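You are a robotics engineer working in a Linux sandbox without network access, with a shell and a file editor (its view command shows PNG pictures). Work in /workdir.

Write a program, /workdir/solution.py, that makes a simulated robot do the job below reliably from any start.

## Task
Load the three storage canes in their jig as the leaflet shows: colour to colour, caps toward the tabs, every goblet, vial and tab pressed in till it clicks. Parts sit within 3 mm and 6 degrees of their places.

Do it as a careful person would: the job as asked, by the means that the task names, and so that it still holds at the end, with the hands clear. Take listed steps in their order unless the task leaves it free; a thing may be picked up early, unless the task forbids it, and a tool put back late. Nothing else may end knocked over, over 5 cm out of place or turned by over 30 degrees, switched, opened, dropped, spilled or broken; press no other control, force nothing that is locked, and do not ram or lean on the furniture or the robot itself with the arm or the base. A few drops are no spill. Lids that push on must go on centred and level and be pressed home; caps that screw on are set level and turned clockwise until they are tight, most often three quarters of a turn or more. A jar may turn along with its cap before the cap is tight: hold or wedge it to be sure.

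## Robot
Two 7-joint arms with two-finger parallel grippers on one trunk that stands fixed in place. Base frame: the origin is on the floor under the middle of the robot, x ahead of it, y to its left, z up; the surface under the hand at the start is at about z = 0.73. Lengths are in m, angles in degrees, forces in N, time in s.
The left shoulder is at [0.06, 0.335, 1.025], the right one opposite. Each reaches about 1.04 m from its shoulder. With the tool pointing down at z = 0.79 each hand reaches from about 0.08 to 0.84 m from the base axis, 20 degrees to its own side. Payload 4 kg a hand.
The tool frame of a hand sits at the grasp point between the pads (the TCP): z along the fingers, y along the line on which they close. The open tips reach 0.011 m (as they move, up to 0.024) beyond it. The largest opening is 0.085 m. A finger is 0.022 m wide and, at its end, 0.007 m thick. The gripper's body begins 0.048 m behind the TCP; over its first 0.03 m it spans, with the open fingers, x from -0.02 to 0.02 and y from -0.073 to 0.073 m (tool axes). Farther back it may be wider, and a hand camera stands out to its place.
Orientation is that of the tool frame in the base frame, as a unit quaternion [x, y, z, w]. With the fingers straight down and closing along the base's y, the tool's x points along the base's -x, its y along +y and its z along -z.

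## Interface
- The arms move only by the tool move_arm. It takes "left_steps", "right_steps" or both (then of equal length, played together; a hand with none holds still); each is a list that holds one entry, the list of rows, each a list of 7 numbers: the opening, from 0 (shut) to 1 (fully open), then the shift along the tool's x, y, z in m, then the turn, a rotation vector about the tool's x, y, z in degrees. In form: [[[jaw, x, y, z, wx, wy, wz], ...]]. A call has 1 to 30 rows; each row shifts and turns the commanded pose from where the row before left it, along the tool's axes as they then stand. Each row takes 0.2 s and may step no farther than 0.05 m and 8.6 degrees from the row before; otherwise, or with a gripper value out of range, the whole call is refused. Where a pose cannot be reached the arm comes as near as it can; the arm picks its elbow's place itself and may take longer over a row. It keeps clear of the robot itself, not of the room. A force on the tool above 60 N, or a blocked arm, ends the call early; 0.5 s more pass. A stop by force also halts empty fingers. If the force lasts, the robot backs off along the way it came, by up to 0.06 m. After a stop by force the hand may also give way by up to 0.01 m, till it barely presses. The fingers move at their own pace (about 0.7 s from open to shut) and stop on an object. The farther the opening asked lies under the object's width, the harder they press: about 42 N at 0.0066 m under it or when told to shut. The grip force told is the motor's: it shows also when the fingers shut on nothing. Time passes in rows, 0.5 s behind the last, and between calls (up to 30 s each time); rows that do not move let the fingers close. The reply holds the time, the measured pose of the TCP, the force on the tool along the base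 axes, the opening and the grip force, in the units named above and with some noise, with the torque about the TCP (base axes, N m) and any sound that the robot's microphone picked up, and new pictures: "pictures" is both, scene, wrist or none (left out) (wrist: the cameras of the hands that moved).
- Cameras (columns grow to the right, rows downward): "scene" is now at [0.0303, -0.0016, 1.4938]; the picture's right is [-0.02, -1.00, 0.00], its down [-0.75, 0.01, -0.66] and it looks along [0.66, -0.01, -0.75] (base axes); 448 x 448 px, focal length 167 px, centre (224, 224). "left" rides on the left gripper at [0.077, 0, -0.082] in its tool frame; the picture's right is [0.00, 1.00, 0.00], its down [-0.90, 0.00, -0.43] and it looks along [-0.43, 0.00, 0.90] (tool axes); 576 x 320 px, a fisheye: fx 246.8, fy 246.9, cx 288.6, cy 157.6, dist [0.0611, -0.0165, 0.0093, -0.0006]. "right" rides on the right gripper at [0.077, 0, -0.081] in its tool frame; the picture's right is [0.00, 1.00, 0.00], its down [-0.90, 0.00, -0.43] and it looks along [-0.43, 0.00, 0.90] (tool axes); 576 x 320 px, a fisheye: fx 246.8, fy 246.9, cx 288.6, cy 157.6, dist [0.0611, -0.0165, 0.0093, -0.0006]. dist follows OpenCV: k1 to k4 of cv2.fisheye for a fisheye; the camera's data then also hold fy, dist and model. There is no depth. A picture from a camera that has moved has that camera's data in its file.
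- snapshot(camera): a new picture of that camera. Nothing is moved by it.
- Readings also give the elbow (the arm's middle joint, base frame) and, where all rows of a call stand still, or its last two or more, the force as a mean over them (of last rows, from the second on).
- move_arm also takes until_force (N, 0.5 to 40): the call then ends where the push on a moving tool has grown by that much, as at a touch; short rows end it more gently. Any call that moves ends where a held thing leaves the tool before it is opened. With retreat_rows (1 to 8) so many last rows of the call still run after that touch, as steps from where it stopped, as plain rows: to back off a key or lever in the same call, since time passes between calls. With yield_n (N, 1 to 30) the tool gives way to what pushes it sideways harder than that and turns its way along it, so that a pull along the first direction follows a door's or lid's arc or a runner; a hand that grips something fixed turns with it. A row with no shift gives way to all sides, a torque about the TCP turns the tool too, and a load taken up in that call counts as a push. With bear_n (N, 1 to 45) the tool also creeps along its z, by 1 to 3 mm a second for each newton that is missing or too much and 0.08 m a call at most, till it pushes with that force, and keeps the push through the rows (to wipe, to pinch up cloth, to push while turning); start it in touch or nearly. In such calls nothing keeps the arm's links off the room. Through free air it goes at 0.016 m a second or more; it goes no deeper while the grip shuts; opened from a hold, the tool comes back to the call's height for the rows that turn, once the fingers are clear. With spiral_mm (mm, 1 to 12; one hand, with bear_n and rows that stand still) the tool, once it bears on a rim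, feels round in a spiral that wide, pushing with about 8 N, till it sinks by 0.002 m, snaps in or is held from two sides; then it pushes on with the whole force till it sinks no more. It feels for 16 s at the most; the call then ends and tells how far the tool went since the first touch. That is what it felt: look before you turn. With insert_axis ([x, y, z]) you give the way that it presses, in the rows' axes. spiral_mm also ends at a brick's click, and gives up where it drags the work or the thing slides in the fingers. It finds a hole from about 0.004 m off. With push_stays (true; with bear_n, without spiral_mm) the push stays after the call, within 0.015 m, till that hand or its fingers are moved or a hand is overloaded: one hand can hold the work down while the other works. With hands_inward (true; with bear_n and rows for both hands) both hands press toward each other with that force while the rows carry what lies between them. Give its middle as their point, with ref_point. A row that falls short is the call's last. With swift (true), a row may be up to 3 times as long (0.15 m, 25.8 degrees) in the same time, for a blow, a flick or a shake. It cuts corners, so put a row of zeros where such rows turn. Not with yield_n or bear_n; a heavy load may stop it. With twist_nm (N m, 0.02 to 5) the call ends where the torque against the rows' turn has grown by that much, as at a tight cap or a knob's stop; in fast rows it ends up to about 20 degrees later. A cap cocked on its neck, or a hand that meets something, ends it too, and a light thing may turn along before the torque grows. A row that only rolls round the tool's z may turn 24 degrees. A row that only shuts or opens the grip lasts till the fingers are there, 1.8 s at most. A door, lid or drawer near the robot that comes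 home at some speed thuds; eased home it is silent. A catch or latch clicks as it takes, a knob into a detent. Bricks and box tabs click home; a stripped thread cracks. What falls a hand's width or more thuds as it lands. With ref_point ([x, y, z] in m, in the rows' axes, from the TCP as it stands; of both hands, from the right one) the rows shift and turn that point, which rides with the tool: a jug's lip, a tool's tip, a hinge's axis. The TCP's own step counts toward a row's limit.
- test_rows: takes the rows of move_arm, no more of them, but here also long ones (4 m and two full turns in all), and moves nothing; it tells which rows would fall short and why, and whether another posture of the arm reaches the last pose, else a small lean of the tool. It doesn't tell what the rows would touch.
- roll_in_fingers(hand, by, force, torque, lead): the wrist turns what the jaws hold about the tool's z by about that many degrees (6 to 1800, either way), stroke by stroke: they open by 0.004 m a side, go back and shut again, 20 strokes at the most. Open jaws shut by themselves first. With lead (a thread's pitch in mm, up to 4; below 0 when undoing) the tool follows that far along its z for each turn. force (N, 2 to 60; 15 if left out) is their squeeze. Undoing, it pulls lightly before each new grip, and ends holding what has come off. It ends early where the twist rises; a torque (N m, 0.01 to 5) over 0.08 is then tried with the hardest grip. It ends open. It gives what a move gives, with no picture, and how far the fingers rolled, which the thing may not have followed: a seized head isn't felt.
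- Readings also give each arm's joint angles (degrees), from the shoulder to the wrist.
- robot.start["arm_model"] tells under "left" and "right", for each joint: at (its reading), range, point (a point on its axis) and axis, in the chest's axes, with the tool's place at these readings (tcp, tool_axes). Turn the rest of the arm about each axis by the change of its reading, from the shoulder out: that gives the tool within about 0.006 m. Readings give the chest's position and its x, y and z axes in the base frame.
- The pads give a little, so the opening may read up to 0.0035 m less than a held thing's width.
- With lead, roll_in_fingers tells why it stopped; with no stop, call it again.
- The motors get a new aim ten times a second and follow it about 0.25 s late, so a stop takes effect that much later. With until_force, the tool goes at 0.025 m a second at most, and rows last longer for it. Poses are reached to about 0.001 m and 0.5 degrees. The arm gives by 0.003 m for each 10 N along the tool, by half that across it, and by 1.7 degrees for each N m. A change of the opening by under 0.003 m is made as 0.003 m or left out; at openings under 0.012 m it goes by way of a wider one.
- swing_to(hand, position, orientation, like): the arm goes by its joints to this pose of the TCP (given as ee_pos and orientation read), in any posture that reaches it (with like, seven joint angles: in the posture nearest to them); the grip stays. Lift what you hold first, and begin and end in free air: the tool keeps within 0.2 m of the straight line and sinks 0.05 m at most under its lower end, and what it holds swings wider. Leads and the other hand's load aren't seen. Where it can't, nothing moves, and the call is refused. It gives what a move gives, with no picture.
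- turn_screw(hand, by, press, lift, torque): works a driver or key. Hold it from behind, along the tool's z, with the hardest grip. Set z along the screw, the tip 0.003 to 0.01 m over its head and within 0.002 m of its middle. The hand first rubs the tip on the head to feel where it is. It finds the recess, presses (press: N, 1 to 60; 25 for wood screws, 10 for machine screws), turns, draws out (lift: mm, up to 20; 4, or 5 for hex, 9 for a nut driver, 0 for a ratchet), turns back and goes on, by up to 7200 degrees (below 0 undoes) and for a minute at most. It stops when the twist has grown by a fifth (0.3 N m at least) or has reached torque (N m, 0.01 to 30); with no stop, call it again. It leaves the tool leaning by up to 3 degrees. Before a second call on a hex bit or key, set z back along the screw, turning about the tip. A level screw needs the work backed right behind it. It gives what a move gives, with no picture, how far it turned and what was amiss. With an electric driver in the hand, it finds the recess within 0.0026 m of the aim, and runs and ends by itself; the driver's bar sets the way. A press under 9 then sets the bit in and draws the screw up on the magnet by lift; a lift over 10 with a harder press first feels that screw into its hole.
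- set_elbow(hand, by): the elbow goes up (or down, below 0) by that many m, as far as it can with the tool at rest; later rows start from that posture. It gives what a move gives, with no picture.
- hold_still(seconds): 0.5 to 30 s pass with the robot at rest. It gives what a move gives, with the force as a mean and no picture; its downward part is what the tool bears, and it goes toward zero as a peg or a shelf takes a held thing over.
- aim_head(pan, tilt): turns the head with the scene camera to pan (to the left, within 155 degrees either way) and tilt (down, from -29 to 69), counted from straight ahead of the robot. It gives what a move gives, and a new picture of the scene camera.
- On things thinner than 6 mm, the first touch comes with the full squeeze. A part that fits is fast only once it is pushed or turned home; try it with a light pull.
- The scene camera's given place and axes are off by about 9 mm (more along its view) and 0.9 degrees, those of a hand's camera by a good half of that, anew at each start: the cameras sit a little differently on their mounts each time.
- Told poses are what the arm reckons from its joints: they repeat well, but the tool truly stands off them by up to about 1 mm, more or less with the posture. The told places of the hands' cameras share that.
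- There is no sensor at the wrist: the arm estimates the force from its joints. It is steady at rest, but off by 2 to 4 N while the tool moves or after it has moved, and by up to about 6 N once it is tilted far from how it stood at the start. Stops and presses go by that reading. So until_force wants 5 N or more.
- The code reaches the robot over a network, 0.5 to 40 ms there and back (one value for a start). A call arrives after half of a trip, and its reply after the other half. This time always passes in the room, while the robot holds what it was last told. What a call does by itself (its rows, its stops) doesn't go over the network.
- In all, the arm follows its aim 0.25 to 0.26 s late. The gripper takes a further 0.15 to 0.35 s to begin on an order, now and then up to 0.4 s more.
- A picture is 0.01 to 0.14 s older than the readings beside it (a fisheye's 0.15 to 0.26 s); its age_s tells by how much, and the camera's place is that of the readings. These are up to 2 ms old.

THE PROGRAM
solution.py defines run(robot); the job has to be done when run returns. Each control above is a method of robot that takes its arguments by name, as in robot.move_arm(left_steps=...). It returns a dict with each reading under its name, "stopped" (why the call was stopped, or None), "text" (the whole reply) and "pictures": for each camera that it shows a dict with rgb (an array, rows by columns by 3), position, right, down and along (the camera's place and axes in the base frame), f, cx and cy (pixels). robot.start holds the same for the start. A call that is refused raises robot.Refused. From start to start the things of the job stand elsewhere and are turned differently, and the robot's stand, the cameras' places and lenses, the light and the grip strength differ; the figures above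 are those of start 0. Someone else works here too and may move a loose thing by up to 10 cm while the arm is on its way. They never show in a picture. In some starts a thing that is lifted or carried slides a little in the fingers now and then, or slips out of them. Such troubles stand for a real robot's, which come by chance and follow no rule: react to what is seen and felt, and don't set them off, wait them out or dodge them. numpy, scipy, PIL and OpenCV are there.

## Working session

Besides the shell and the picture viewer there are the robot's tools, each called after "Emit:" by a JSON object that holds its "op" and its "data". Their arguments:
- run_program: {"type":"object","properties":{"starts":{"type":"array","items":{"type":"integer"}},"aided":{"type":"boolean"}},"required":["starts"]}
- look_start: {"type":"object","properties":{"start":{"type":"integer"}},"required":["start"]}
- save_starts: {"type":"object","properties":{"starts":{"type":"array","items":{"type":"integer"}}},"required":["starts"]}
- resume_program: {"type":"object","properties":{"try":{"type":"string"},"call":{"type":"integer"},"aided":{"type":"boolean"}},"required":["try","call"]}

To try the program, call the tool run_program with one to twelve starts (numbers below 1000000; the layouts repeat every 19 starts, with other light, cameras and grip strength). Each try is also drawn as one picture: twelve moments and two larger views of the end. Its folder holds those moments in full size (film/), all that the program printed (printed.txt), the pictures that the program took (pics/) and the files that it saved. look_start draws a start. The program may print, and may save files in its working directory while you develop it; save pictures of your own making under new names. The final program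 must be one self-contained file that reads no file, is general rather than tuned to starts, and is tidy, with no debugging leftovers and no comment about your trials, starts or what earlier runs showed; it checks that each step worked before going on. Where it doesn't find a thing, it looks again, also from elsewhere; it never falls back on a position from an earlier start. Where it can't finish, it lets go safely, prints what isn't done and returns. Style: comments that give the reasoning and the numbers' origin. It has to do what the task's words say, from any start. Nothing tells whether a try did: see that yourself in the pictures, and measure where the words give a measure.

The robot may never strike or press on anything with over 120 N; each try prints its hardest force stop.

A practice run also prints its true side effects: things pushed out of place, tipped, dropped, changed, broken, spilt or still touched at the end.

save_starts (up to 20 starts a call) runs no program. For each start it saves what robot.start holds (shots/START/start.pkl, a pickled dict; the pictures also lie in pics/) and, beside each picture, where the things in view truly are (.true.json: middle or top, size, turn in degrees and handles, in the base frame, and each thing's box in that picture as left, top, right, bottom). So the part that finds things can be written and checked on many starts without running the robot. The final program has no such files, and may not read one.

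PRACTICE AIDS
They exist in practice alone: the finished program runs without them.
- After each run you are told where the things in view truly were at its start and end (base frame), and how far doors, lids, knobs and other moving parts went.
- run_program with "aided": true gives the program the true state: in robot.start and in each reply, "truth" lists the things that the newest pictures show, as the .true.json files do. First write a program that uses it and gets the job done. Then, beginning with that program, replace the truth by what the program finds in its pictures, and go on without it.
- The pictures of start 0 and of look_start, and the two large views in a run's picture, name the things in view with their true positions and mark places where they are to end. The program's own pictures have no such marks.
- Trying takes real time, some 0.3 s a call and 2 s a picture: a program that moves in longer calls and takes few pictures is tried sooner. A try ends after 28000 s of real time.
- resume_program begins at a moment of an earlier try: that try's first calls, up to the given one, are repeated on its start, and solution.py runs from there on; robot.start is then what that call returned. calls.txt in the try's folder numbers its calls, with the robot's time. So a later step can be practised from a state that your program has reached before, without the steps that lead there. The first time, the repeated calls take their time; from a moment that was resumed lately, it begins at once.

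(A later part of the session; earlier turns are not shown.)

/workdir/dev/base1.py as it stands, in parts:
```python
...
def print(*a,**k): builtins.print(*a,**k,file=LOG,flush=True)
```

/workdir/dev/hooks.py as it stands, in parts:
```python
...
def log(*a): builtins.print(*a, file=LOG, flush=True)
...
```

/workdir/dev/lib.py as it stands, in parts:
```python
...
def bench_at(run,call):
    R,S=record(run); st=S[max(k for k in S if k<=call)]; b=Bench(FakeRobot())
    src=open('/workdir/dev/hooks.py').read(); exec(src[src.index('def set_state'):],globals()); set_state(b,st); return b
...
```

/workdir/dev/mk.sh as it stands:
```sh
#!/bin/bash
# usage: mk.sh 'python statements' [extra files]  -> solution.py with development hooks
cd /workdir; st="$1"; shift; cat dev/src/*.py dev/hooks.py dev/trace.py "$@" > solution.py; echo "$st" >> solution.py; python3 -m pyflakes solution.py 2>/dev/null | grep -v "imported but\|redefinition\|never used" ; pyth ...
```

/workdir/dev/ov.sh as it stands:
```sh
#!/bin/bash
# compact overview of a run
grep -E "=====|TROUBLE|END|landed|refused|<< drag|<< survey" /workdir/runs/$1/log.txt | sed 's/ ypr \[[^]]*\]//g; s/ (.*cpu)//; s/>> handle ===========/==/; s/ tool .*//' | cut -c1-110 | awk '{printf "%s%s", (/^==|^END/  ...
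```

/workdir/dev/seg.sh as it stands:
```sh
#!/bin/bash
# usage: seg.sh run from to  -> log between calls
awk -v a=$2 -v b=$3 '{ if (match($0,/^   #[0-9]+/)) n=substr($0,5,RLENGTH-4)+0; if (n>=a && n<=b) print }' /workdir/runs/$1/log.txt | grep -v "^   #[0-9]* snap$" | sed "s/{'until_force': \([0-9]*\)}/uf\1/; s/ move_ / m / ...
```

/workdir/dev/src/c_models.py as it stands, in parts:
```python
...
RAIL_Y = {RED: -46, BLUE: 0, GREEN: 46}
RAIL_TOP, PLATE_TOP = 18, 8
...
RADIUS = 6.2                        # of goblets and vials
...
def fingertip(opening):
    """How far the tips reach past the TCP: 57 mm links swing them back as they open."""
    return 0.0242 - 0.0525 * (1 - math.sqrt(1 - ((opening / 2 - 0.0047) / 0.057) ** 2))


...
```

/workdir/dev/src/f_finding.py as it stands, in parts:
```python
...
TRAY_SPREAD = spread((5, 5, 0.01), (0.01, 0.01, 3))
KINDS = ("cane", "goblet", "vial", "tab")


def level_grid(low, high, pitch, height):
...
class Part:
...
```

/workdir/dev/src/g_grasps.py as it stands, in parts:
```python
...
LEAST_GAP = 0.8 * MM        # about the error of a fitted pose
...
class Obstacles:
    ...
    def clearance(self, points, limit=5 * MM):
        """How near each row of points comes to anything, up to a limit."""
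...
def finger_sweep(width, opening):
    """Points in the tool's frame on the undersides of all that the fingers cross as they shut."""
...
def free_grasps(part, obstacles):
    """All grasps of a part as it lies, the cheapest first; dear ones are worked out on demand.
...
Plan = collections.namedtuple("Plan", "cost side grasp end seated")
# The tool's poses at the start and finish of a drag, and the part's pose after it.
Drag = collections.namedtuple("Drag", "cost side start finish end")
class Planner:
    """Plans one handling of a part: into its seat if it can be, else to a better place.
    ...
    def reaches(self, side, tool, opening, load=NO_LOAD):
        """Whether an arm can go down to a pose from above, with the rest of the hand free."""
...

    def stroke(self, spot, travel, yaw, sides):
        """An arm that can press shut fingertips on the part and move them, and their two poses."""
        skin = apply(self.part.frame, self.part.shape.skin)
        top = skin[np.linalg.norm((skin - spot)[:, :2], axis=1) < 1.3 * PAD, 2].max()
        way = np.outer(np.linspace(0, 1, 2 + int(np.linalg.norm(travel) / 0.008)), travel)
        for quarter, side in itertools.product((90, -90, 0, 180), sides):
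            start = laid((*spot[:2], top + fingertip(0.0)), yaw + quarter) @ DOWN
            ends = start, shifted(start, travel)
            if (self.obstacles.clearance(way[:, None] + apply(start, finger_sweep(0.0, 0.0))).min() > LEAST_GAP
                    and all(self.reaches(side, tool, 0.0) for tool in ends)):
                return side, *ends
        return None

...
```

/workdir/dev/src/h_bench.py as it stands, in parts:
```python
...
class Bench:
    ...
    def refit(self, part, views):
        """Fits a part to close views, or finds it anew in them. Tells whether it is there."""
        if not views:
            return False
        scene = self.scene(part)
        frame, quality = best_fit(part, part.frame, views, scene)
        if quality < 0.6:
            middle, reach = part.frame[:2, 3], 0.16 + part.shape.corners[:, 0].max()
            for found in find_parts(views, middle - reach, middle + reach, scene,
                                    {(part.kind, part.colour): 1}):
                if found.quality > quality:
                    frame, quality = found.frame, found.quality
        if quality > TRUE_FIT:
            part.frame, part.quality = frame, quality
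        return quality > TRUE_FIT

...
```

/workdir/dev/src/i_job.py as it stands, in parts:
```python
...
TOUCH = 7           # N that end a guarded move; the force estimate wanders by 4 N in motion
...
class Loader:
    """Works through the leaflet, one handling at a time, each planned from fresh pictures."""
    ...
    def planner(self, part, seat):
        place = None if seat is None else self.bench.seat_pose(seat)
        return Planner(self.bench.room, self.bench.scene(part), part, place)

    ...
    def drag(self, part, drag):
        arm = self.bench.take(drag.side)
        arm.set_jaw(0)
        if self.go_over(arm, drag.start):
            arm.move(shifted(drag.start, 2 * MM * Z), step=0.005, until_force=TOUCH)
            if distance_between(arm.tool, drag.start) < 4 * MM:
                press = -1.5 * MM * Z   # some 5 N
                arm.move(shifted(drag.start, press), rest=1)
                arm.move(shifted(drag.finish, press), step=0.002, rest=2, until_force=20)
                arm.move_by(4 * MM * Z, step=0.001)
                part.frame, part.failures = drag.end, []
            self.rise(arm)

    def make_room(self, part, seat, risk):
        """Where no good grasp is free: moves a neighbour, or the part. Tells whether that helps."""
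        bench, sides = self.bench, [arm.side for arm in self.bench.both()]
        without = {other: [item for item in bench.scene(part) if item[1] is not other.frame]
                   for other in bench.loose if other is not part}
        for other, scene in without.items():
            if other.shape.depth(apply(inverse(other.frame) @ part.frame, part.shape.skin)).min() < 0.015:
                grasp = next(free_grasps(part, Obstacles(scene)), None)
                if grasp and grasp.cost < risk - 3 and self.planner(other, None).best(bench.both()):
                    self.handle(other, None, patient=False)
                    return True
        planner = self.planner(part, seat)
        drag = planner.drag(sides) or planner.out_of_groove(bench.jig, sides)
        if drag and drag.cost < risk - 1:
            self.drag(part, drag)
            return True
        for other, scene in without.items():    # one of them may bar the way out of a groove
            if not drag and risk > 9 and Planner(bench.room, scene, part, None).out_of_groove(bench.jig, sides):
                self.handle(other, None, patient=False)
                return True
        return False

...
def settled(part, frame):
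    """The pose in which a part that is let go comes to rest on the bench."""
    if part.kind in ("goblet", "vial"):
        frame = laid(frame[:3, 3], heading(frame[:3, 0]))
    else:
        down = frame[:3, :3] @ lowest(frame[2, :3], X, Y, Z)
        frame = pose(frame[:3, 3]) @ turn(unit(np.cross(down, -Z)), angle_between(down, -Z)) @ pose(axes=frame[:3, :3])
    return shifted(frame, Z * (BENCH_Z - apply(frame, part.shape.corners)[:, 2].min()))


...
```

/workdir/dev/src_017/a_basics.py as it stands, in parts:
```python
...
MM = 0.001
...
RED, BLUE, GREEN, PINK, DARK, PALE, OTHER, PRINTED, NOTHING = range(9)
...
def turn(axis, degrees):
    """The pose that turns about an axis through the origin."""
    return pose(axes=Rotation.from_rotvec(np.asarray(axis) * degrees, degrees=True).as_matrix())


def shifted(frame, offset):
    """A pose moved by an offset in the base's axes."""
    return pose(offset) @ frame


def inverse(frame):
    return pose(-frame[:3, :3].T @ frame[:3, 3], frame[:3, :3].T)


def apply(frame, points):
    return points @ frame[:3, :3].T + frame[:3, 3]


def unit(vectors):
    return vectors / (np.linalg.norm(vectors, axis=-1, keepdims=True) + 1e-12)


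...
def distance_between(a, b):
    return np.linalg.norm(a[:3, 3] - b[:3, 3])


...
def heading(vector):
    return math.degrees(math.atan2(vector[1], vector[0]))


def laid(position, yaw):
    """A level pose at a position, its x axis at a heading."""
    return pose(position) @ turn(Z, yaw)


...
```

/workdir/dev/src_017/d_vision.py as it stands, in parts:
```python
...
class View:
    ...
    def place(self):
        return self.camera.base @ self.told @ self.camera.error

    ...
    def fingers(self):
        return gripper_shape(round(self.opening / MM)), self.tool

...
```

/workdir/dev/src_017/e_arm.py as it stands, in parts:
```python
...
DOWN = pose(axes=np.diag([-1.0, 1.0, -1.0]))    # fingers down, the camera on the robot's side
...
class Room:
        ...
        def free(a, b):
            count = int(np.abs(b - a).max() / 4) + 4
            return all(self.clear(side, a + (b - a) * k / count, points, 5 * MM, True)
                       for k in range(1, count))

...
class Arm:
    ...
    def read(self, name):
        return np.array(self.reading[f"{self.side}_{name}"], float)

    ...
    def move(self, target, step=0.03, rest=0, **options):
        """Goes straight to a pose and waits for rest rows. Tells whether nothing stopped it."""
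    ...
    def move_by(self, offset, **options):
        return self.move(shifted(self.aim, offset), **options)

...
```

```bash
cd /workdir && cp -r dev/src dev/src_018 && python3 - <<'E'
s=open('dev/src/g_grasps.py').read()
i=s.index('    def stroke(self, spot, travel, yaw, sides):')
s=s[:i]+'''    def stroke(self, tip, travel, yaws, sides):
        """An arm that can move its shut fingertips from a point by a travel, and its two poses."""
        way = np.outer(np.linspace(0, 1, 2 + int(np.linalg.norm(travel) / 0.008)), travel)
        for yaw, side in itertools.product(yaws, sides):
            start = laid(tip + fingertip(0.0) * Z, heading(travel) + yaw) @ DOWN
            swept, ends = way[:, None] + apply(start, finger_sweep(0.0, 0.0)), (start, shifted(start, travel))
            if (self.obstacles.clearance(swept).min() > LEAST_GAP
                    and all(self.reaches(side, tool, 0.0) for tool in ends)):
                return side, *ends
        return None

    def roll(self, spot, shift, sides):
        """A stroke that rolls a tube sideways: pressed 1.5 mm, it goes half as far as the fingers."""
        top = spot + (RADIUS - 1.5) * MM * Z
        return self.stroke(top - shift / 2, 2 * shift, (0, 180, 90, -90), sides)

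    def shove(self, line, shift, sides):
        """A stroke along a line through a point that shoves the part with the fingers' thin ends."""
        skin, ahead = apply(self.part.frame, self.part.shape.skin), unit(shift)
        tip = np.append(line[:2], skin[:, 2].max() - 5.5 * MM)
        rear = ((skin[skin[:, 2] > tip[2]] - tip) @ ahead).min()
        # The ends are 7.2 mm thick and start 8 mm short, which also clears the thicker part above.
        return self.stroke(tip + (rear - 15.2 * MM) * ahead, shift + 8 * MM * ahead, (90, -90), sides)

    def drag(self, sides):
        """For a part hemmed in: the best way to roll or shove it to where a grasp is free."""
        part, best = self.part, None
        yaw = heading(part.frame[:3, 1]) - 90
        skin = apply(part.frame, part.shape.skin)
        spots = apply(part.frame, np.outer((0, 0.35, -0.35, 0.7, -0.7), part.shape.corners[:, 0].max() * X))
        for x, y in ((0, 7), (0, -7), (0, 10), (0, -10), (0, 15), (0, -15),
                     (15, 0), (-15, 0), (30, 0), (-30, 0)):
            shift = apply(turn(Z, yaw), np.array([x, y, 0]) * MM)
            # Raised a little, the part is clear of what it lies on, and meets only what bars its way.
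            if min(self.obstacles.clearance(skin + share * shift + 2 * MM * Z) for share in (0.5, 1)) < 0:
                continue
            moved = Part(part.kind, part.colour, shifted(part.frame, shift))
            grasp = next(free_grasps(moved, self.obstacles), None)
            cost = math.hypot(x, y) / 10 + (x != 0) + (grasp.cost if grasp else np.inf)
            if cost < (best.cost if best else np.inf):
                if y and part.kind in TUBES:
                    strokes = (self.roll(spot, shift, sides) for spot in spots)
                else:
                    strokes = [self.shove(spots[0], shift, sides)]
                best = next((Drag(cost, *stroke, moved.frame) for stroke in strokes if stroke), best)
        return best

    def out_of_groove(self, jig, sides):
        """For a part between two rails: a shove along them till it can be taken beyond their ends.

        The end blocks leave a tube 6 mm of play, so its front is first rolled toward the middle.
        """
        local = inverse(jig) @ self.part.frame
        skin, (x, y, z) = apply(local, self.part.shape.skin) / MM, local[:3, 3] / MM
        if self.part.kind == "cane" or abs(x) > 160 or abs(y) > 40:
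            return None
        groove = math.copysign(RAIL_Y[GREEN] / 2, y)
        for end in np.array([1, -1]) * math.copysign(1, x):
            ahead = end * skin[:, 0]
            front = skin[ahead > ahead.max() - 16].mean(0)
            # Till a pad's width of it is past the blocks, or its middle is at the plate's edge.
            length = min(188 - ahead.max(), 166 - end * x)
            way = [(end * step, groove + side, PLATE_TOP + 2) for side in (-5, 5)
                   for step in np.arange(ahead.max(), ahead.max() + length, 2)]
            if length < 10 or self.obstacles.clearance(apply(jig, np.array(way) * MM)) < 0:
                continue
            if abs(front[1] - groove) > 4 and self.part.kind in TUBES:
                aside = math.copysign(3, front[1] - groove)
                shift = -aside * MM * jig[:3, 1]
                stroke = self.roll(apply(jig, np.array([front[0], groove + aside / 2, z]) * MM), shift, sides)
            else:
                shift = end * length * MM * jig[:3, 0]
                stroke = self.shove(apply(jig, np.array([x, groove, z]) * MM), shift, sides)
            if stroke:
                return Drag(6, *stroke, shifted(self.part.frame, shift))
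        return None
'''
s=s.replace('in ("goblet", "vial")','in TUBES')
s=s.replace("# The tool's poses at the start and finish of a drag, and the part's pose after it.","# A stroke of the shut fingers: the tool's poses at its start and finish, and the part's after it.")
open('dev/src/g_grasps.py','w').write(s)
s=open('dev/src/i_job.py').read()
s=s.replace('in ("goblet", "vial")','in TUBES')
a=s.index('            arm.move(shifted(drag.start, 2 * MM * Z), step=0.005'); b=s.index('                arm.move_by(4 * MM * Z, step=0.001)')
s=s[:a]+'''            arm.move(shifted(drag.start, 3.5 * MM * Z), step=0.005, until_force=TOUCH)
            if distance_between(arm.tool, drag.start) < 5.5 * MM:
                arm.move(drag.start, rest=1)
                arm.move(drag.finish, step=0.002, rest=2, until_force=15)
'''+s[b:]
s=s.replace('''        drag = planner.drag(sides) or planner.out_of_groove(bench.jig, sides)
''','''        drag = min(filter(None, (planner.drag(sides), planner.out_of_groove(bench.jig, sides))),
                   key=lambda drag: drag.cost, default=None)
''')
open('dev/src/i_job.py','w').write(s)
s=open('dev/src/f_finding.py').read()
s=s.replace('KINDS = ("cane", "goblet", "vial", "tab")\n','KINDS = ("cane", "goblet", "vial", "tab")\nTUBES = ("goblet", "vial")\n')
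open('dev/src/f_finding.py','w').write(s)
s=open('dev/src/h_bench.py').read()
s=s.replace('''        if quality < 0.6:
            middle, reach''','''        # A tube that has slid along its axis still has most of its edges in place.
        if quality < (0.75 if part.kind in TUBES else 0.6):
            middle, reach''')
open('dev/src/h_bench.py','w').write(s)
E
export OMP_NUM_THREADS=1; time python3 tmp/g2.py
```

```text
cane 0 right SEAT cost 0.8 grasp 0.4 w10.0 open22.0 slant 0 None
cane 2 right SEAT cost 1.2 grasp 0.8 w10.0 open22.0 slant 0 None
cane -2 right SEAT cost 0.8 grasp 0.4 w10.0 open22.0 slant 0 None
cane 4 right SEAT cost 1.4 grasp 1.0 w10.0 open22.0 slant 0 None
cane -4 right SEAT cost 1.0 grasp 0.6 w10.0 open22.0 slant 0 None
cane 7 right SEAT cost 1.6 grasp 1.2 w10.0 open22.0 slant 0 None
cane -7 right SEAT cost 1.4 grasp 1.0 w10.0 open22.0 slant 0 None
goblet -88 23 0 None drag None groove None 8s
goblet -88 33 0 None drag None groove None 4s
goblet -88 13 180 None drag None groove None 4s
goblet -88 23 12 None drag None groove None 1s
goblet -60 28 0 None drag None groove None 7s
goblet 20 -23 0 None drag None groove ('right', array([-42.7, -23. ,  38.9]), array([ 85.8, -23. ,  38.9])) 6s
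goblet 100 -30 5 None drag None groove ('right', array([ 37. , -23. ,  38.9]), array([ 85.1, -23. ,  38.9])) 2s
vial -88 23 0 right bench cost 5.4 grasp 1.0 w46.0 open58.0 slant 0 drag None groove None 2s
vial -88 33 0 right bench cost 6.9 grasp 2.5 w46.0 open58.0 slant 0 drag None groove None 2s
vial -88 13 180 right bench cost 7.7 grasp 2.5 w46.0 open58.0 slant 0 drag None groove None 2s
vial -88 23 12 right bench cost 7.8 grasp 3.5 w47.0 open59.0 slant 0 drag None groove None 2s
vial -60 28 0 right bench cost 5.8 grasp 1.4 w46.0 open58.0 slant 0 drag None groove None 2s
vial 20 -23 0 right bench cost 5.4 grasp 1.0 w46.0 open58.0 slant 0 drag None groove None 2s
vial 100 -30 5 right bench cost 9.1 grasp 4.8 w47.0 open52.2 slant 0 drag None groove None 2s
tab -88 23 0 right bench cost 4.4 grasp 0.0 w12.0 open24.0 slant 0 drag None groove None 3s
tab -88 33 0 right bench cost 5.2 grasp 0.8 w12.0 open20.0 slant 0 drag None groove None 2s
tab -88 13 180 right bench cost 5.8 grasp 0.7 w12.0 open20.0 slant 0 drag None groove None 1s
tab -88 23 12 right bench cost 6.6 grasp 2.2 w12.0 open20.0 slant 0 drag None groove None 2s
tab -60 28 0 right bench cost 4.8 grasp 0.4 w12.0 open24.0 slant 0 drag None groove None 1s
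tab 20 -23 0 right bench cost 4.4 grasp 0.0 w12.0 open24.0 slant 0 drag None groove None 1s
tab 100 -30 5 right bench cost 5.6 grasp 1.3 w12.0 open24.0 slant 0 drag None groove None 1s
tab 20 -23 45 right bench cost 16.7 grasp 12.2 w12.0 open27.9 slant 29 drag None groove ('right', array([ -5.1, -23. ,  43.7]), array([148.9, -23. ,  43.7])) 1s
real	1m0.502s
user	0m59.226s
sys	0m0.549s
```

```bash
cd /workdir && export OMP_NUM_THREADS=1 && cat > tmp/g4.py <<'E'
exec(open('/workdir/dev/lib.py').read())
b=bench_at('017_start56',336); L=Loader(b)
J=lambda T: np.round(apply(inverse(b.jig),T[:3,3])/MM,1)
for p in b.loose: print(p,J(p.frame))
print(list(b.seated))
p=next(p for p in b.loose if str(p)=='green goblet')
p.frame=b.jig@laid((-88*MM,23*MM,0.0142),0)
P=L.planner(p,None)
def stroke(self, tip, travel, yaws, sides):
    way = np.outer(np.linspace(0, 1, 2 + int(np.linalg.norm(travel) / 0.008)), travel)
    for yaw, side in itertools.product(yaws, sides):
        start = laid(tip + fingertip(0.0) * Z, heading(travel) + yaw) @ DOWN
        swept, ends = way[:, None] + apply(start, finger_sweep(0.0, 0.0)), (start, shifted(start, travel))
        print(J(ends[0]),J(ends[1]),yaw,side,self.obstacles.clearance(swept).min(),[self.reaches(side, tool, 0.0) for tool in ends])
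Planner.stroke=stroke
P.out_of_groove(b.jig,['right','left'])
E
python3 tmp/g4.py
```

```text
green goblet [338.7  56.8  10.6]
red vial [-183.3   94.5    6.8]
red vial [-266.   164.8    6.6]
red vial [-100.3  -97.3    6.3]
blue vial [-186.2   20.9    6.4]
blue vial [-420.1  183.     6.8]
blue vial [-255.4  286.7    7.1]
green vial [ -21.2 -161.2    5.8]
green vial [-187.7  178.8    6.2]
green vial [-370.4   17.4    6.5]
red tab [315.7 172.1   6.5]
blue tab [181.9  37.5   6.5]
green tab [256.5 136.    6.8]
[Seat(kind='cane', colour=0, x=0, z=0), Seat(kind='cane', colour=2, x=0, z=0), Seat(kind='cane', colour=1, x=0, z=0), Seat(kind='goblet', colour=0, x=-87.8, z=8.2), Seat(kind='goblet', colour=1, x=-87.8, z=8.2)]
```

```bash
cd /workdir && dev/mk.sh "RESUME=('018_start34',454); LIMIT=5"
```

```text
(no output)
```

Emit:
{"op": "resume_program", "data": {"try": "018_start34", "call": 454}}

```text
start 34: the program ran to its end; ended at 878 s after 146 calls; force stops 0; side effects: none; picture: runs/019_start34/film.png
truly, at the start (base frame, m): red storage cane middle [0.635, -0.091, 0.744], turned -89.0 degrees; blue storage cane middle [0.78, -0.1, 0.748], turned -90.0 degrees; green storage cane middle [0.82, -0.1, 0.748], turned -90.0 degrees; red straw goblet middle [0.781, -0.373, 0.736], turned 152.0 degrees; red practice vial middle [0.776, 0.309, 0.736], turned 100.0 degrees; red practice vial middle [0.877, 0.172, 0.736], turned -44.0 degrees; red practice vial middle [0.682, 0.171, 0.74], turned -33.0 degrees; red cane tab middle [0.621, -0.464, 0.736], turned -104.0 degrees; blue straw goblet middle [0.54, -0.264, 0.741], turned -5.0 degrees; blue practice vial middle [0.484, 0.166, 0.736], turned -117.0 degrees; blue practice vial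 middle [0.648, 0.272, 0.736], turned 8.0 degrees; blue practice vial middle [0.68, 0.015, 0.744], turned -119.0 degrees; blue cane tab middle [0.527, -0.213, 0.736], turned 69.0 degrees; green straw goblet middle [0.494, -0.139, 0.736], turned 131.0 degrees; green practice vial middle [0.432, 0.213, 0.736], turned -56.0 degrees; green practice vial middle [0.734, 0.005, 0.744], turned -32.0 degrees
truly, at the end (base frame, m): red storage cane middle [0.611, -0.1, 0.754], turned -90.0 degrees; blue storage cane middle [0.657, -0.1, 0.754], turned -90.0 degrees; green storage cane middle [0.703, -0.101, 0.754], turned -90.0 degrees; red straw goblet middle [0.611, -0.012, 0.756], turned -90.0 degrees; red practice vial middle [0.611, -0.09, 0.756], turned -90.0 degrees; red practice vial middle [0.438, -0.02, 0.736], turned -90.0 degrees; red practice vial middle [0.682, 0.171, 0.74], turned -33.0 degrees; red cane tab middle [0.621, -0.464, 0.736], turned -104.0 degrees; blue straw goblet middle [0.657, -0.012, 0.756], turned -90.0 degrees; blue practice vial middle [0.484, 0.166, 0.736], turned -117.0 degrees; blue practice vial middle [0.517, -0.02, 0.736], turned -90.0 degrees; blue cane tab middle [0.527, -0.213, 0.736], turned 69.0 degrees; green straw goblet middle [0.703, -0.013, 0.756], turned -90.0 degrees; green practice vial middle [0.432, 0.213, 0.736], turned -56.0 degrees; green practice vial middle [0.397, -0.121, 0.736], turned -90.0 degrees; green practice vial middle [0.581, 0.094, 0.736], turned -175.0 degrees
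```

```bash
cd /workdir && dev/ov.sh 019_start34 200; dev/seg.sh 019_start34 462 482 170
```

```text
== red goblet [675.6 -30.4 744.2] seat -87.8 call 454 | << drag None | >> drag TROUBLE
== red goblet [680.7 39.9 744.7] seat -87.8 call 471
== red goblet [436.8 -1.1 736.2] seat -87.8 call 498 | landed 1.0 yaw 90
== red vial [774.7 308.5 735.9] seat -10 call 534 | landed 1.7 yaw -90
== red vial [875.7 172.8 736.5] seat 42 call 573 | refused swing_to it found no way there; nothing moved [ 75. 42. 23. 126. 138. 19. -3.]
END calls 599 pictures 23 real 219 cpu 29

 #462 m r t660 [611. -86.1 832.5] F [-0.31, -0.02, -1.0] w 0.0179 
<< refit True 3 views q0.83 [680.9 -30.1 744.7] ypr [-87.5 -0.2 0. ]
<< best None (1s cpu)
<< drag None (6s cpu)
<< out_of_groove 6.0 right [679.8 -93. 769.7] ypr [ 0.1 0. 180. ] -> [679.6 -15. 769.6] ypr [ 0.1 0. 180. ]
>> drag TROUBLE
 #464 m r t669 [611.1 -86.1 832.5] F [-0.38, -0.01, -0.99] w 0.0 
 #465 swing r t674 [679.6 -92.8 824.1] F [0.3, 1.1, -1.7] w 0.0 
 #466 m r t677 [679.7 -93. 773. ] F [-0.7, -0.4, -2.2] w 0.0 uf7 
 #467 m r t678 [679.5 -93. 770. ] F [0.8, 0.2, -2.2] w 0.0 
 #468 m r t684 [679.7 -32.3 770. ] F [-0.5, -1.6, -0.7] w 0.0 uf15 
 #469 m r t687 [679.9 -15. 769.7] F [-0.7, 1.67, -1.79] w 0.0 uf15 
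 #470 m r t688 [679.7 -15.4 774.1] F [-1.2, 0.9, -0.6] w 0.0 
 #471 m r t690 [679.6 -14.9 824.8] F [1.0, 0.2, -0.6] w 0.0 
>> handle =========== red goblet [680.7 39.9 744.7] ypr [-87.5 -0.2 0. ] seat -87.8 call 471
<< best left bench cost 5.5 grasp 0.7 w12.4 open24.4 slant 0>0 tool [679.2 73.9 764.3] ypr [-87.5 -0.2 180. ] (2s cpu)
 #472 swing r t696 [ 379.6 -370.1 1050.2] F [0.0, 0.1, -0.4] w 0.0 
 #473 swing l t699 [612.8 92.7 832.1] F [-1.0, -1.8, -0.3] w 0.0221 
 #474 m l t699 [612.8 93.6 832.5] F [-0.96, -1.81, -0.23] w 0.0221 
 #476 swing l t702 [681.3 26.5 832.1] F [-3.6, -0.8, 0.6] w 0.0221 
 #477 m l t702 [681.4 26.2 832.7] F [-3.8, -0.79, 0.85] w 0.0221 
 #479 swing l t704 [729.3 104.6 830.6] F [-2.9, -1.5, -0.4] w 0.0221 
 #480 m l t705 [729.4 104. 831.2] F [-2.74, -1.65, -0.57] w 0.0221 
<< refit True 3 views q0.85 [681.8 38. 744. ] ypr [-89.5 -0.8 0. ]
<< best left bench cost 4.8 grasp 0.8 w12.4 open24.4 slant 0>0 tool [681.5 72.3 764.7] ypr [-89.5 -0.8 180. ] (2s cpu)
 #482 m l t708 [729.4 104. 831.1] F [-2.72, -1.64, -0.59] w 0.0339 
```

```bash
cd /workdir && dev/seg.sh 019_start34 573 600 190
```

```text
 #573 m l t829 [610.6 -96.1 824. ] F [-2.6, -3.7, -0.1] w 0.0224 
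>> handle =========== red vial [875.7 172.8 736.5] ypr [-43.5 0. -0. ] seat 42 call 573
<< best left bench cost 7.5 grasp 2.9 w12.4 open24.4 slant 29>30 tool [866.9 181.1 758.4] ypr [136.5 30. 180. ] (2s cpu)
 #574 swing l t837 [792.4 116.1 816.5] F [-2.2, -3.6, 0.2] w 0.0224 
 #575 m l t838 [792.3 115.9 816.5] F [-2.24, -3.71, 0.21] w 0.0224 
 #577 swing l t840 [862.1 178.1 815.7] F [-2.1, -3.2, 0.9] w 0.0224 
 #578 m l t841 [862. 177.9 815.6] F [-2.2, -3.21, 0.73] w 0.0224 
 #580 swing l t842 [804.7 240.2 819.6] F [-2.9, -2.3, 1.0] w 0.0224 
 #581 m l t843 [804.9 239.9 819.6] F [-2.91, -2.15, 1.18] w 0.0224 
<< refit True 3 views q0.91 [875.4 172.8 736.9] ypr [-43.3 0.6 -0. ]
<< best left bench cost 7.6 grasp 2.2 w48.0 open60.0 slant 39>40 tool [870.8 169.8 755.6] ypr [-149.8 39.8 179.3] (2s cpu)
 #583 m l t846 [804.9 239.9 819.5] F [-2.94, -2.06, 1.12] w 0.0605 
 #584 swing l t852 [854.2 159.9 821.8] F [-3.3, -1.2, -1.3] w 0.0605 
 #585 m l t854 [855.5 159.9 778.4] F [-0.7, -2.6, -1.5] w 0.0605 uf9 
 #586 m l t855 [855.4 159.8 778.9] F [-0.65, -2.6, -1.48] w 0.0605 
last look 0.87 [-0.01 0.49 -0.15] rot [ 0.27 -0.14 -0.45]
 #588 m l t856 [857.5 162. 775.5] F [-1.0, -3.1, -3.0] w 0.0605 
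 #589 m l t858 [870.9 169.9 755.4] F [-3.0, -1.9, -1.2] w 0.0605 uf7 
 #590 m l t860 [870.9 170. 756. ] F [-3.5, -1.54, -1.06] w 0.0472 
 #591 m l t861 [871.5 170.3 771.2] F [-2.7, -2.0, -1.7] w 0.0472 uf30 
 #592 m l t863 [871. 169.7 807.5] F [1.3, -3.6, -1.6] w 0.0472 
<< pick ok
 refused swing_to it found no way there; nothing moved [ 75. 42. 23. 126. 138. 19. -3.]
 #593 swing l t866 [739.8 37.2 872.8] F [-3.8, -2.1, -0.3] w 0.0472 
 #594 swing l t870 [431.1 -18.6 807.3] F [-1.9, -3.3, -0.3] w 0.0472 
 #595 m l t872 [432.1 -17.6 768.6] F [-2.6, -3.5, 1.2] w 0.0472 uf9 
 #596 m l t874 [432.3 -17.8 755.8] F [-1.2, 0.2, 3.6] w 0.0472 uf7 
 #597 m l t875 [432.3 -17.8 753.7] F [-1.3, -0.68, 1.93] w 0.0584 
 #598 m l t876 [420.1 -14.3 770. ] F [-2.9, -1.8, -0.2] w 0.0584 
 #599 m l t878 [419.3 -14.2 822.4] F [-2.0, -1.4, 0.6] w 0.0584 
END calls 599 pictures 23 real 219 cpu 29
```

```bash
cd /workdir && dev/mk.sh '' && df -h . | tail -1 && du -sh runs
```

```text
/dev/vda        252G  2.0G   80G   3% /
491M	runs
```

Emit:
{"op": "run_program", "data": {"starts": [20,21,24,25,26,27]}}

```text
start 20: the program ran to its end; ended at 1463 s after 1051 calls; force stops 0; side effects: none; picture: runs/020_start20/film.png
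truly, at the start (base frame, m): red storage cane middle [0.804, -0.148, 0.748], turned -86.0 degrees; blue storage cane middle [0.72, -0.244, 0.747], turned -87.0 degrees; green storage cane middle [0.764, -0.151, 0.748], turned -86.0 degrees; red straw goblet middle [0.52, -0.457, 0.739], turned 170.0 degrees; red practice vial middle [0.788, 0.236, 0.736], turned -114.0 degrees; red practice vial middle [0.386, 0.061, 0.736], turned 119.0 degrees; red practice vial middle [0.427, 0.211, 0.736], turned 49.0 degrees; red cane tab middle [0.827, -0.438, 0.736], turned 135.0 degrees; blue straw goblet middle [0.494, -0.254, 0.736], turned -59.0 degrees; blue practice vial middle [0.531, -0.045, 0.744], turned 108.0 degrees; blue practice vial middle [0.431, -0.171, 0.736], turned 177.0 degrees; blue practice vial middle [0.731, 0.042, 0.74], turned -48.0 degrees; blue cane tab middle [0.458, -0.415, 0.736], turned -137.0 degrees; green straw goblet middle [0.524, -0.33, 0.736], turned 174.0 degrees; green practice vial middle [0.81, 0.094, 0.736], turned 74.0 degrees; green practice vial middle [0.681, -0.047, 0.744], turned -134.0 degrees
truly, at the end (base frame, m): red storage cane middle [0.561, -0.15, 0.754], turned -90.0 degrees; blue storage cane middle [0.607, -0.151, 0.754], turned -90.0 degrees; green storage cane middle [0.653, -0.151, 0.754], turned -90.0 degrees; red straw goblet middle [0.561, -0.062, 0.756], turned -90.0 degrees; red practice vial middle [0.561, -0.14, 0.756], turned -90.0 degrees; red practice vial middle [0.561, -0.244, 0.756], turned -91.0 degrees; red practice vial middle [0.561, -0.192, 0.756], turned -91.0 degrees; red cane tab middle [0.561, -0.281, 0.759], turned 90.0 degrees; blue straw goblet middle [0.607, -0.063, 0.756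], turned -90.0 degrees; blue practice vial middle [0.607, -0.193, 0.756], turned -90.0 degrees; blue practice vial middle [0.607, -0.245, 0.756], turned -90.0 degrees; blue practice vial middle [0.607, -0.141, 0.756], turned -90.0 degrees; blue cane tab middle [0.607, -0.282, 0.759], turned 89.0 degrees; green straw goblet middle [0.653, -0.063, 0.756], turned -90.0 degrees; green practice vial middle [0.653, -0.141, 0.756], turned -90.0 degrees; green practice vial middle [0.653, -0.245, 0.756], turned -90.0 degrees

start 21: the program ran to its end; ended at 1515 s after 1101 calls; force stops 0; side effects: none; picture: runs/020_start21/film.png
truly, at the start (base frame, m): red storage cane middle [0.76, -0.05, 0.748], turned -90.0 degrees; blue storage cane middle [0.68, -0.05, 0.748], turned -90.0 degrees; green storage cane middle [0.72, -0.05, 0.748], turned -90.0 degrees; red straw goblet middle [0.646, -0.32, 0.736], turned 90.0 degrees; red practice vial middle [0.445, 0.229, 0.736], turned -143.0 degrees; red practice vial middle [0.706, 0.145, 0.736], turned 90.0 degrees; red practice vial middle [0.853, 0.255, 0.736], turned 20.0 degrees; red cane tab middle [0.723, -0.255, 0.736], turned -61.0 degrees; blue straw goblet middle [0.622, -0.196, 0.744], turned -90.0 degrees; blue practice vial middle [0.648, 0.246, 0.744], turned -58.0 degrees; blue practice vial middle [0.58, -0.058, 0.744], turned 65.0 degrees; blue practice vial middle [0.361, 0.247, 0.736], turned 178.0 degrees; blue cane tab middle [0.391, -0.219, 0.736], turned -148.0 degrees; green straw goblet middle [0.517, -0.46, 0.736], turned -151.0 degrees; green practice vial middle [0.431, 0.035, 0.736], turned 90.0 degrees; green practice vial middle [0.76, 0.227, 0.736], turned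 -70.0 degrees
truly, at the end (base frame, m): red storage cane middle [0.511, -0.051, 0.754], turned -90.0 degrees; blue storage cane middle [0.557, -0.05, 0.754], turned -90.0 degrees; green storage cane middle [0.603, -0.051, 0.754], turned -90.0 degrees; red straw goblet middle [0.511, 0.037, 0.756], turned -90.0 degrees; red practice vial middle [0.511, -0.041, 0.756], turned -90.0 degrees; red practice vial middle [0.511, -0.093, 0.756], turned -90.0 degrees; red practice vial middle [0.511, -0.145, 0.756], turned -90.0 degrees; red cane tab middle [0.511, -0.182, 0.759], turned 89.0 degrees; blue straw goblet middle [0.557, 0.038, 0.756], turned -90.0 degrees; blue practice vial middle [0.557, -0.092, 0.756], turned -90.0 degrees; blue practice vial middle [0.557, -0.144, 0.756], turned -90.0 degrees; blue practice vial middle [0.557, -0.04, 0.756], turned -90.0 degrees; blue cane tab middle [0.557, -0.181, 0.759], turned 90.0 degrees; green straw goblet middle [0.603, 0.037, 0.756], turned -90.0 degrees; green practice vial middle [0.603, -0.145, 0.756], turned -90.0 degrees; green practice vial middle [0.603, -0.093, 0.756], turned -90.0 degrees

start 24: the program ran to its end; ended at 1464 s after 1016 calls; force stops 0; side effects: none; picture: runs/020_start24/film.png
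truly, at the start (base frame, m): red storage cane middle [0.812, -0.333, 0.743], turned -92.0 degrees; blue storage cane middle [0.73, -0.15, 0.748], turned -90.0 degrees; green storage cane middle [0.77, -0.15, 0.748], turned -90.0 degrees; red straw goblet middle [0.579, -0.437, 0.738], turned 122.0 degrees; red practice vial middle [0.467, 0.17, 0.736], turned 113.0 degrees; red practice vial middle [0.797, 0.171, 0.736], turned -52.0 degrees; red practice vial middle [0.698, 0.209, 0.738], turned 95.0 degrees; red cane tab middle [0.484, -0.507, 0.736], turned 135.0 degrees; blue straw goblet middle [0.503, -0.206, 0.741], turned -139.0 degrees; blue practice vial middle [0.442, -0.068, 0.736], turned -129.0 degrees; blue practice vial middle [0.805, 0.257, 0.736], turned 123.0 degrees; blue practice vial middle [0.501, -0.131, 0.736], turned -46.0 degrees; blue cane tab middle [0.694, -0.534, 0.736], turned 54.0 degrees; green straw goblet middle [0.712, -0.125, 0.736], turned 86.0 degrees; green practice vial middle [0.706, 0.082, 0.74], turned -99.0 degrees; green practice vial middle [0.535, 0.02, 0.744], turned -72.0 degrees
truly, at the end (base frame, m): red storage cane middle [0.561, -0.151, 0.754], turned -90.0 degrees; blue storage cane middle [0.607, -0.151, 0.754], turned -90.0 degrees; green storage cane middle [0.653, -0.151, 0.754], turned -90.0 degrees; red straw goblet middle [0.561, -0.063, 0.756], turned -90.0 degrees; red practice vial middle [0.561, -0.193, 0.756], turned -90.0 degrees; red practice vial middle [0.561, -0.245, 0.756], turned -90.0 degrees; red practice vial middle [0.561, -0.141, 0.756], turned -90.0 degrees; red cane tab middle [0.561, -0.282, 0.759], turned 90.0 degrees; blue straw goblet middle [0.607, -0.063, 0.756],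 turned -90.0 degrees; blue practice vial middle [0.607, -0.193, 0.756], turned -90.0 degrees; blue practice vial middle [0.607, -0.141, 0.756], turned -90.0 degrees; blue practice vial middle [0.607, -0.245, 0.756], turned -90.0 degrees; blue cane tab middle [0.607, -0.282, 0.759], turned 90.0 degrees; green straw goblet middle [0.653, -0.063, 0.756], turned -90.0 degrees; green practice vial middle [0.653, -0.141, 0.756], turned -90.0 degrees; green practice vial middle [0.653, -0.245, 0.756], turned -90.0 degrees

start 25: the program ran to its end; ended at 1314 s after 963 calls; force stops 0; side effects: none; picture: runs/020_start25/film.png
truly, at the start (base frame, m): red storage cane middle [0.81, -0.05, 0.748], turned -90.0 degrees; blue storage cane middle [0.73, -0.05, 0.748], turned -90.0 degrees; green storage cane middle [0.77, -0.05, 0.748], turned -90.0 degrees; red straw goblet middle [0.589, -0.419, 0.736], turned -149.0 degrees; red practice vial middle [0.519, -0.045, 0.742], turned -4.0 degrees; red practice vial middle [0.469, 0.167, 0.736], turned -24.0 degrees; red practice vial middle [0.806, 0.194, 0.736], turned -112.0 degrees; red cane tab middle [0.762, -0.231, 0.736], turned 54.0 degrees; blue straw goblet middle [0.411, -0.33, 0.736], turned 30.0 degrees; blue practice vial middle [0.742, 0.369, 0.736], turned 11.0 degrees; blue practice vial middle [0.513, 0.075, 0.741], turned 23.0 degrees; blue practice vial middle [0.704, 0.266, 0.74], turned 75.0 degrees; blue cane tab middle [0.703, -0.252, 0.736], turned 134.0 degrees; green straw goblet middle [0.531, -0.252, 0.741], turned -118.0 degrees; green practice vial middle [0.81, 0.306, 0.736], turned -146.0 degrees; green practice vial middle [0.465, -0.147, 0.736], turned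 177.0 degrees
truly, at the end (base frame, m): red storage cane middle [0.561, -0.051, 0.754], turned -90.0 degrees; blue storage cane middle [0.607, -0.051, 0.754], turned -90.0 degrees; green storage cane middle [0.653, -0.051, 0.754], turned -90.0 degrees; red straw goblet middle [0.561, 0.037, 0.756], turned -90.0 degrees; red practice vial middle [0.561, -0.145, 0.756], turned -90.0 degrees; red practice vial middle [0.561, -0.093, 0.756], turned -90.0 degrees; red practice vial middle [0.561, -0.041, 0.756], turned -90.0 degrees; red cane tab middle [0.561, -0.182, 0.759], turned 90.0 degrees; blue straw goblet middle [0.607, 0.037, 0.756], turned -90.0 degrees; blue practice vial middle [0.607, -0.041, 0.756], turned -90.0 degrees; blue practice vial middle [0.607, -0.145, 0.756], turned -90.0 degrees; blue practice vial middle [0.607, -0.093, 0.756], turned -90.0 degrees; blue cane tab middle [0.607, -0.182, 0.759], turned 89.0 degrees; green straw goblet middle [0.653, 0.037, 0.756], turned -90.0 degrees; green practice vial middle [0.653, -0.041, 0.756], turned -90.0 degrees; green practice vial middle [0.653, -0.145, 0.756], turned -90.0 degrees

start 26: the program ran to its end; ended at 1446 s after 1033 calls; force stops 0; side effects: none; picture: runs/020_start26/film.png
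truly, at the start (base frame, m): red storage cane middle [0.76, -0.1, 0.748], turned -90.0 degrees; blue storage cane middle [0.68, -0.1, 0.748], turned -90.0 degrees; green storage cane middle [0.72, -0.1, 0.748], turned -90.0 degrees; red straw goblet middle [0.394, -0.321, 0.736], turned 100.0 degrees; red practice vial middle [0.616, 0.201, 0.747], turned -167.0 degrees; red practice vial middle [0.638, 0.084, 0.738], turned 141.0 degrees; red practice vial middle [0.61, 0.268, 0.736], turned -144.0 degrees; red cane tab middle [0.649, -0.391, 0.736], turned -148.0 degrees; blue straw goblet middle [0.46, -0.074, 0.742], turned -147.0 degrees; blue practice vial middle [0.42, 0.015, 0.736], turned -72.0 degrees; blue practice vial middle [0.749, 0.095, 0.736], turned 4.0 degrees; blue practice vial middle [0.653, -0.167, 0.736], turned -77.0 degrees; blue cane tab middle [0.708, -0.402, 0.736], turned -59.0 degrees; green straw goblet middle [0.412, -0.169, 0.736], turned -112.0 degrees; green practice vial middle [0.4, 0.212, 0.736], turned -170.0 degrees; green practice vial middle [0.531, -0.068, 0.744], turned 86.0 degrees
truly, at the end (base frame, m): red storage cane middle [0.511, -0.101, 0.754], turned -90.0 degrees; blue storage cane middle [0.557, -0.1, 0.754], turned -90.0 degrees; green storage cane middle [0.603, -0.101, 0.754], turned -90.0 degrees; red straw goblet middle [0.511, -0.013, 0.756], turned -89.0 degrees; red practice vial middle [0.511, -0.195, 0.756], turned -90.0 degrees; red practice vial middle [0.511, -0.143, 0.756], turned -90.0 degrees; red practice vial middle [0.511, -0.091, 0.756], turned -90.0 degrees; red cane tab middle [0.511, -0.232, 0.759], turned -90.0 degrees; blue straw goblet middle [0.557, -0.012, 0.756], turned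 -90.0 degrees; blue practice vial middle [0.557, -0.142, 0.756], turned -90.0 degrees; blue practice vial middle [0.557, -0.09, 0.756], turned -90.0 degrees; blue practice vial middle [0.557, -0.194, 0.756], turned -91.0 degrees; blue cane tab middle [0.557, -0.231, 0.759], turned 90.0 degrees; green straw goblet middle [0.603, -0.013, 0.756], turned -90.0 degrees; green practice vial middle [0.603, -0.091, 0.756], turned -90.0 degrees; green practice vial middle [0.603, -0.195, 0.756], turned -90.0 degrees

start 27: the program ran to its end; ended at 1679 s after 1147 calls; force stops 0; side effects: none; picture: runs/020_start27/film.png
truly, at the start (base frame, m): red storage cane middle [0.81, -0.05, 0.748], turned -90.0 degrees; blue storage cane middle [0.73, -0.05, 0.748], turned -90.0 degrees; green storage cane middle [0.77, -0.05, 0.748], turned -90.0 degrees; red straw goblet middle [0.452, 0.009, 0.736], turned -114.0 degrees; red practice vial middle [0.673, 0.134, 0.736], turned -25.0 degrees; red practice vial middle [0.413, 0.17, 0.736], turned -75.0 degrees; red practice vial middle [0.51, 0.106, 0.736], turned 62.0 degrees; red cane tab middle [0.751, -0.299, 0.736], turned 66.0 degrees; blue straw goblet middle [0.638, -0.43, 0.736], turned 108.0 degrees; blue practice vial middle [0.746, 0.236, 0.74], turned 179.0 degrees; blue practice vial middle [0.387, 0.237, 0.736], turned -32.0 degrees; blue practice vial middle [0.872, 0.194, 0.736], turned -10.0 degrees; blue cane tab middle [0.699, -0.351, 0.736], turned 145.0 degrees; green straw goblet middle [0.43, -0.266, 0.736], turned -123.0 degrees; green practice vial middle [0.791, 0.293, 0.736], turned 161.0 degrees; green practice vial middle [0.7, 0.018, 0.741], turned -40.0 degrees
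truly, at the end (base frame, m): red storage cane middle [0.561, -0.049, 0.754], turned -90.0 degrees; blue storage cane middle [0.607, -0.051, 0.754], turned -90.0 degrees; green storage cane middle [0.653, -0.05, 0.754], turned -90.0 degrees; red straw goblet middle [0.561, 0.039, 0.756], turned -90.0 degrees; red practice vial middle [0.561, -0.143, 0.756], turned -90.0 degrees; red practice vial middle [0.561, -0.039, 0.756], turned -91.0 degrees; red practice vial middle [0.561, -0.091, 0.756], turned -90.0 degrees; red cane tab middle [0.561, -0.18, 0.759], turned 89.0 degrees; blue straw goblet middle [0.607, 0.037, 0.756], turned -90.0 degrees; blue practice vial middle [0.607, -0.093, 0.756], turned -90.0 degrees; blue practice vial middle [0.607, -0.041, 0.756], turned -90.0 degrees; blue practice vial middle [0.607, -0.145, 0.756], turned -90.0 degrees; blue cane tab middle [0.607, -0.182, 0.759], turned 90.0 degrees; green straw goblet middle [0.653, 0.038, 0.756], turned -90.0 degrees; green practice vial middle [0.653, -0.04, 0.756], turned -90.0 degrees; green practice vial middle [0.653, -0.144, 0.756], turned -90.0 degrees
```

```bash
cd /workdir; cat > dev/tr.sh <<'E'
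#!/bin/bash
# only the handlings with trouble, and the end
for r in "$@"; do echo "##### $r: $(cat /workdir/runs/$r/printed.txt | head -5)  snaps: $(grep -c 'heard.*snap' /workdir/runs/$r/log.txt) handlings: $(grep -c '====' /workdir/runs/$r/log.txt)"; /workdir/dev/ov.sh $r 330 | grep -E "TROUBLE|refused|END|landed.*landed"; done
E
chmod +x dev/tr.sh; dev/tr.sh $(cd runs; ls -d 020*)
```

```text
##### 020_start20:   snaps: 15 handlings: 27
== red vial [422.4 210.3 736.7] seat 42 call 407 | << pick TROUBLE
== red tab [406.6 -70. 738.5] seat 131 call 988 | landed 8.0 [-0. -0.3 0. ] yaw 90 | landed 1.7 [0. 0.6 0. ] yaw 90
END calls 1051 pictures 185 real 1590 cpu 195
##### 020_start21:   snaps: 15 handlings: 28
== blue vial [579.6 -58.4 744.7] seat None call 97 | TROUBLE travel right moved [515.1 -14.7 805. ] -> [356.6 29.8 805.1] | >> put_aside TROUBLE | >> lose TROUBLE | >> search TROUBLE blue vial
== blue vial [647.1 245.6 744.4] seat -10 call 576 | TROUBLE travel left moved [587.6 13.6 807.5] -> [556.4 -46.6 809. ] | >> put_aside TROUBLE | >> lose TROUBLE | >> search TROUBLE blue vial
== red tab [ 722.6 -254.6 735.2] seat 131 call 922 | << pick TROUBLE
END calls 1101 pictures 197 real 1647 cpu 192
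##### 020_start24:   snaps: 15 handlings: 26
== blue vial [807.1 255.2 736.3] seat -10 call 505 | refused swing_to it found no way there; nothing moved [ 47. 70. 16. 30. -11. 75. -130.] | landed 0.8 yaw -90
END calls 1015 pictures 178 real 1557 cpu 194
##### 020_start25:   snaps: 15 handlings: 23
END calls 963 pictures 166 real 1415 cpu 134
##### 020_start26:   snaps: 15 handlings: 26
== red tab [ 648.8 -390.6 735.5] seat 131 call 846 | TROUBLE travel right moved [ 635.7 -313.6 812. ] -> [416. -20.1 805.4] | >> put_aside TROUBLE | >> lose TROUBLE | >> search TROUBLE red tab
END calls 1033 pictures 182 real 1536 cpu 163
##### 020_start27:   snaps: 15 handlings: 29
== red cane [810.4 -50.1 741.7] seat 0 call 71 | << pick TROUBLE
== blue cane [730.3 -50. 741.7] seat 0 call 134 | landed 5.0 yaw -180 | landed 0.7 [-1. -0. 0.] yaw -180
== red tab [407.2 -70.7 738.5] seat 131 call 935 | TROUBLE travel right moved [ 557. -173.8 813.1] -> [ 560.7 -178.6 812.7] | >> put_aside TROUBLE | >> lose TROUBLE | >> search TROUBLE red tab
END calls 1147 pictures 197 real 1843 cpu 275
```

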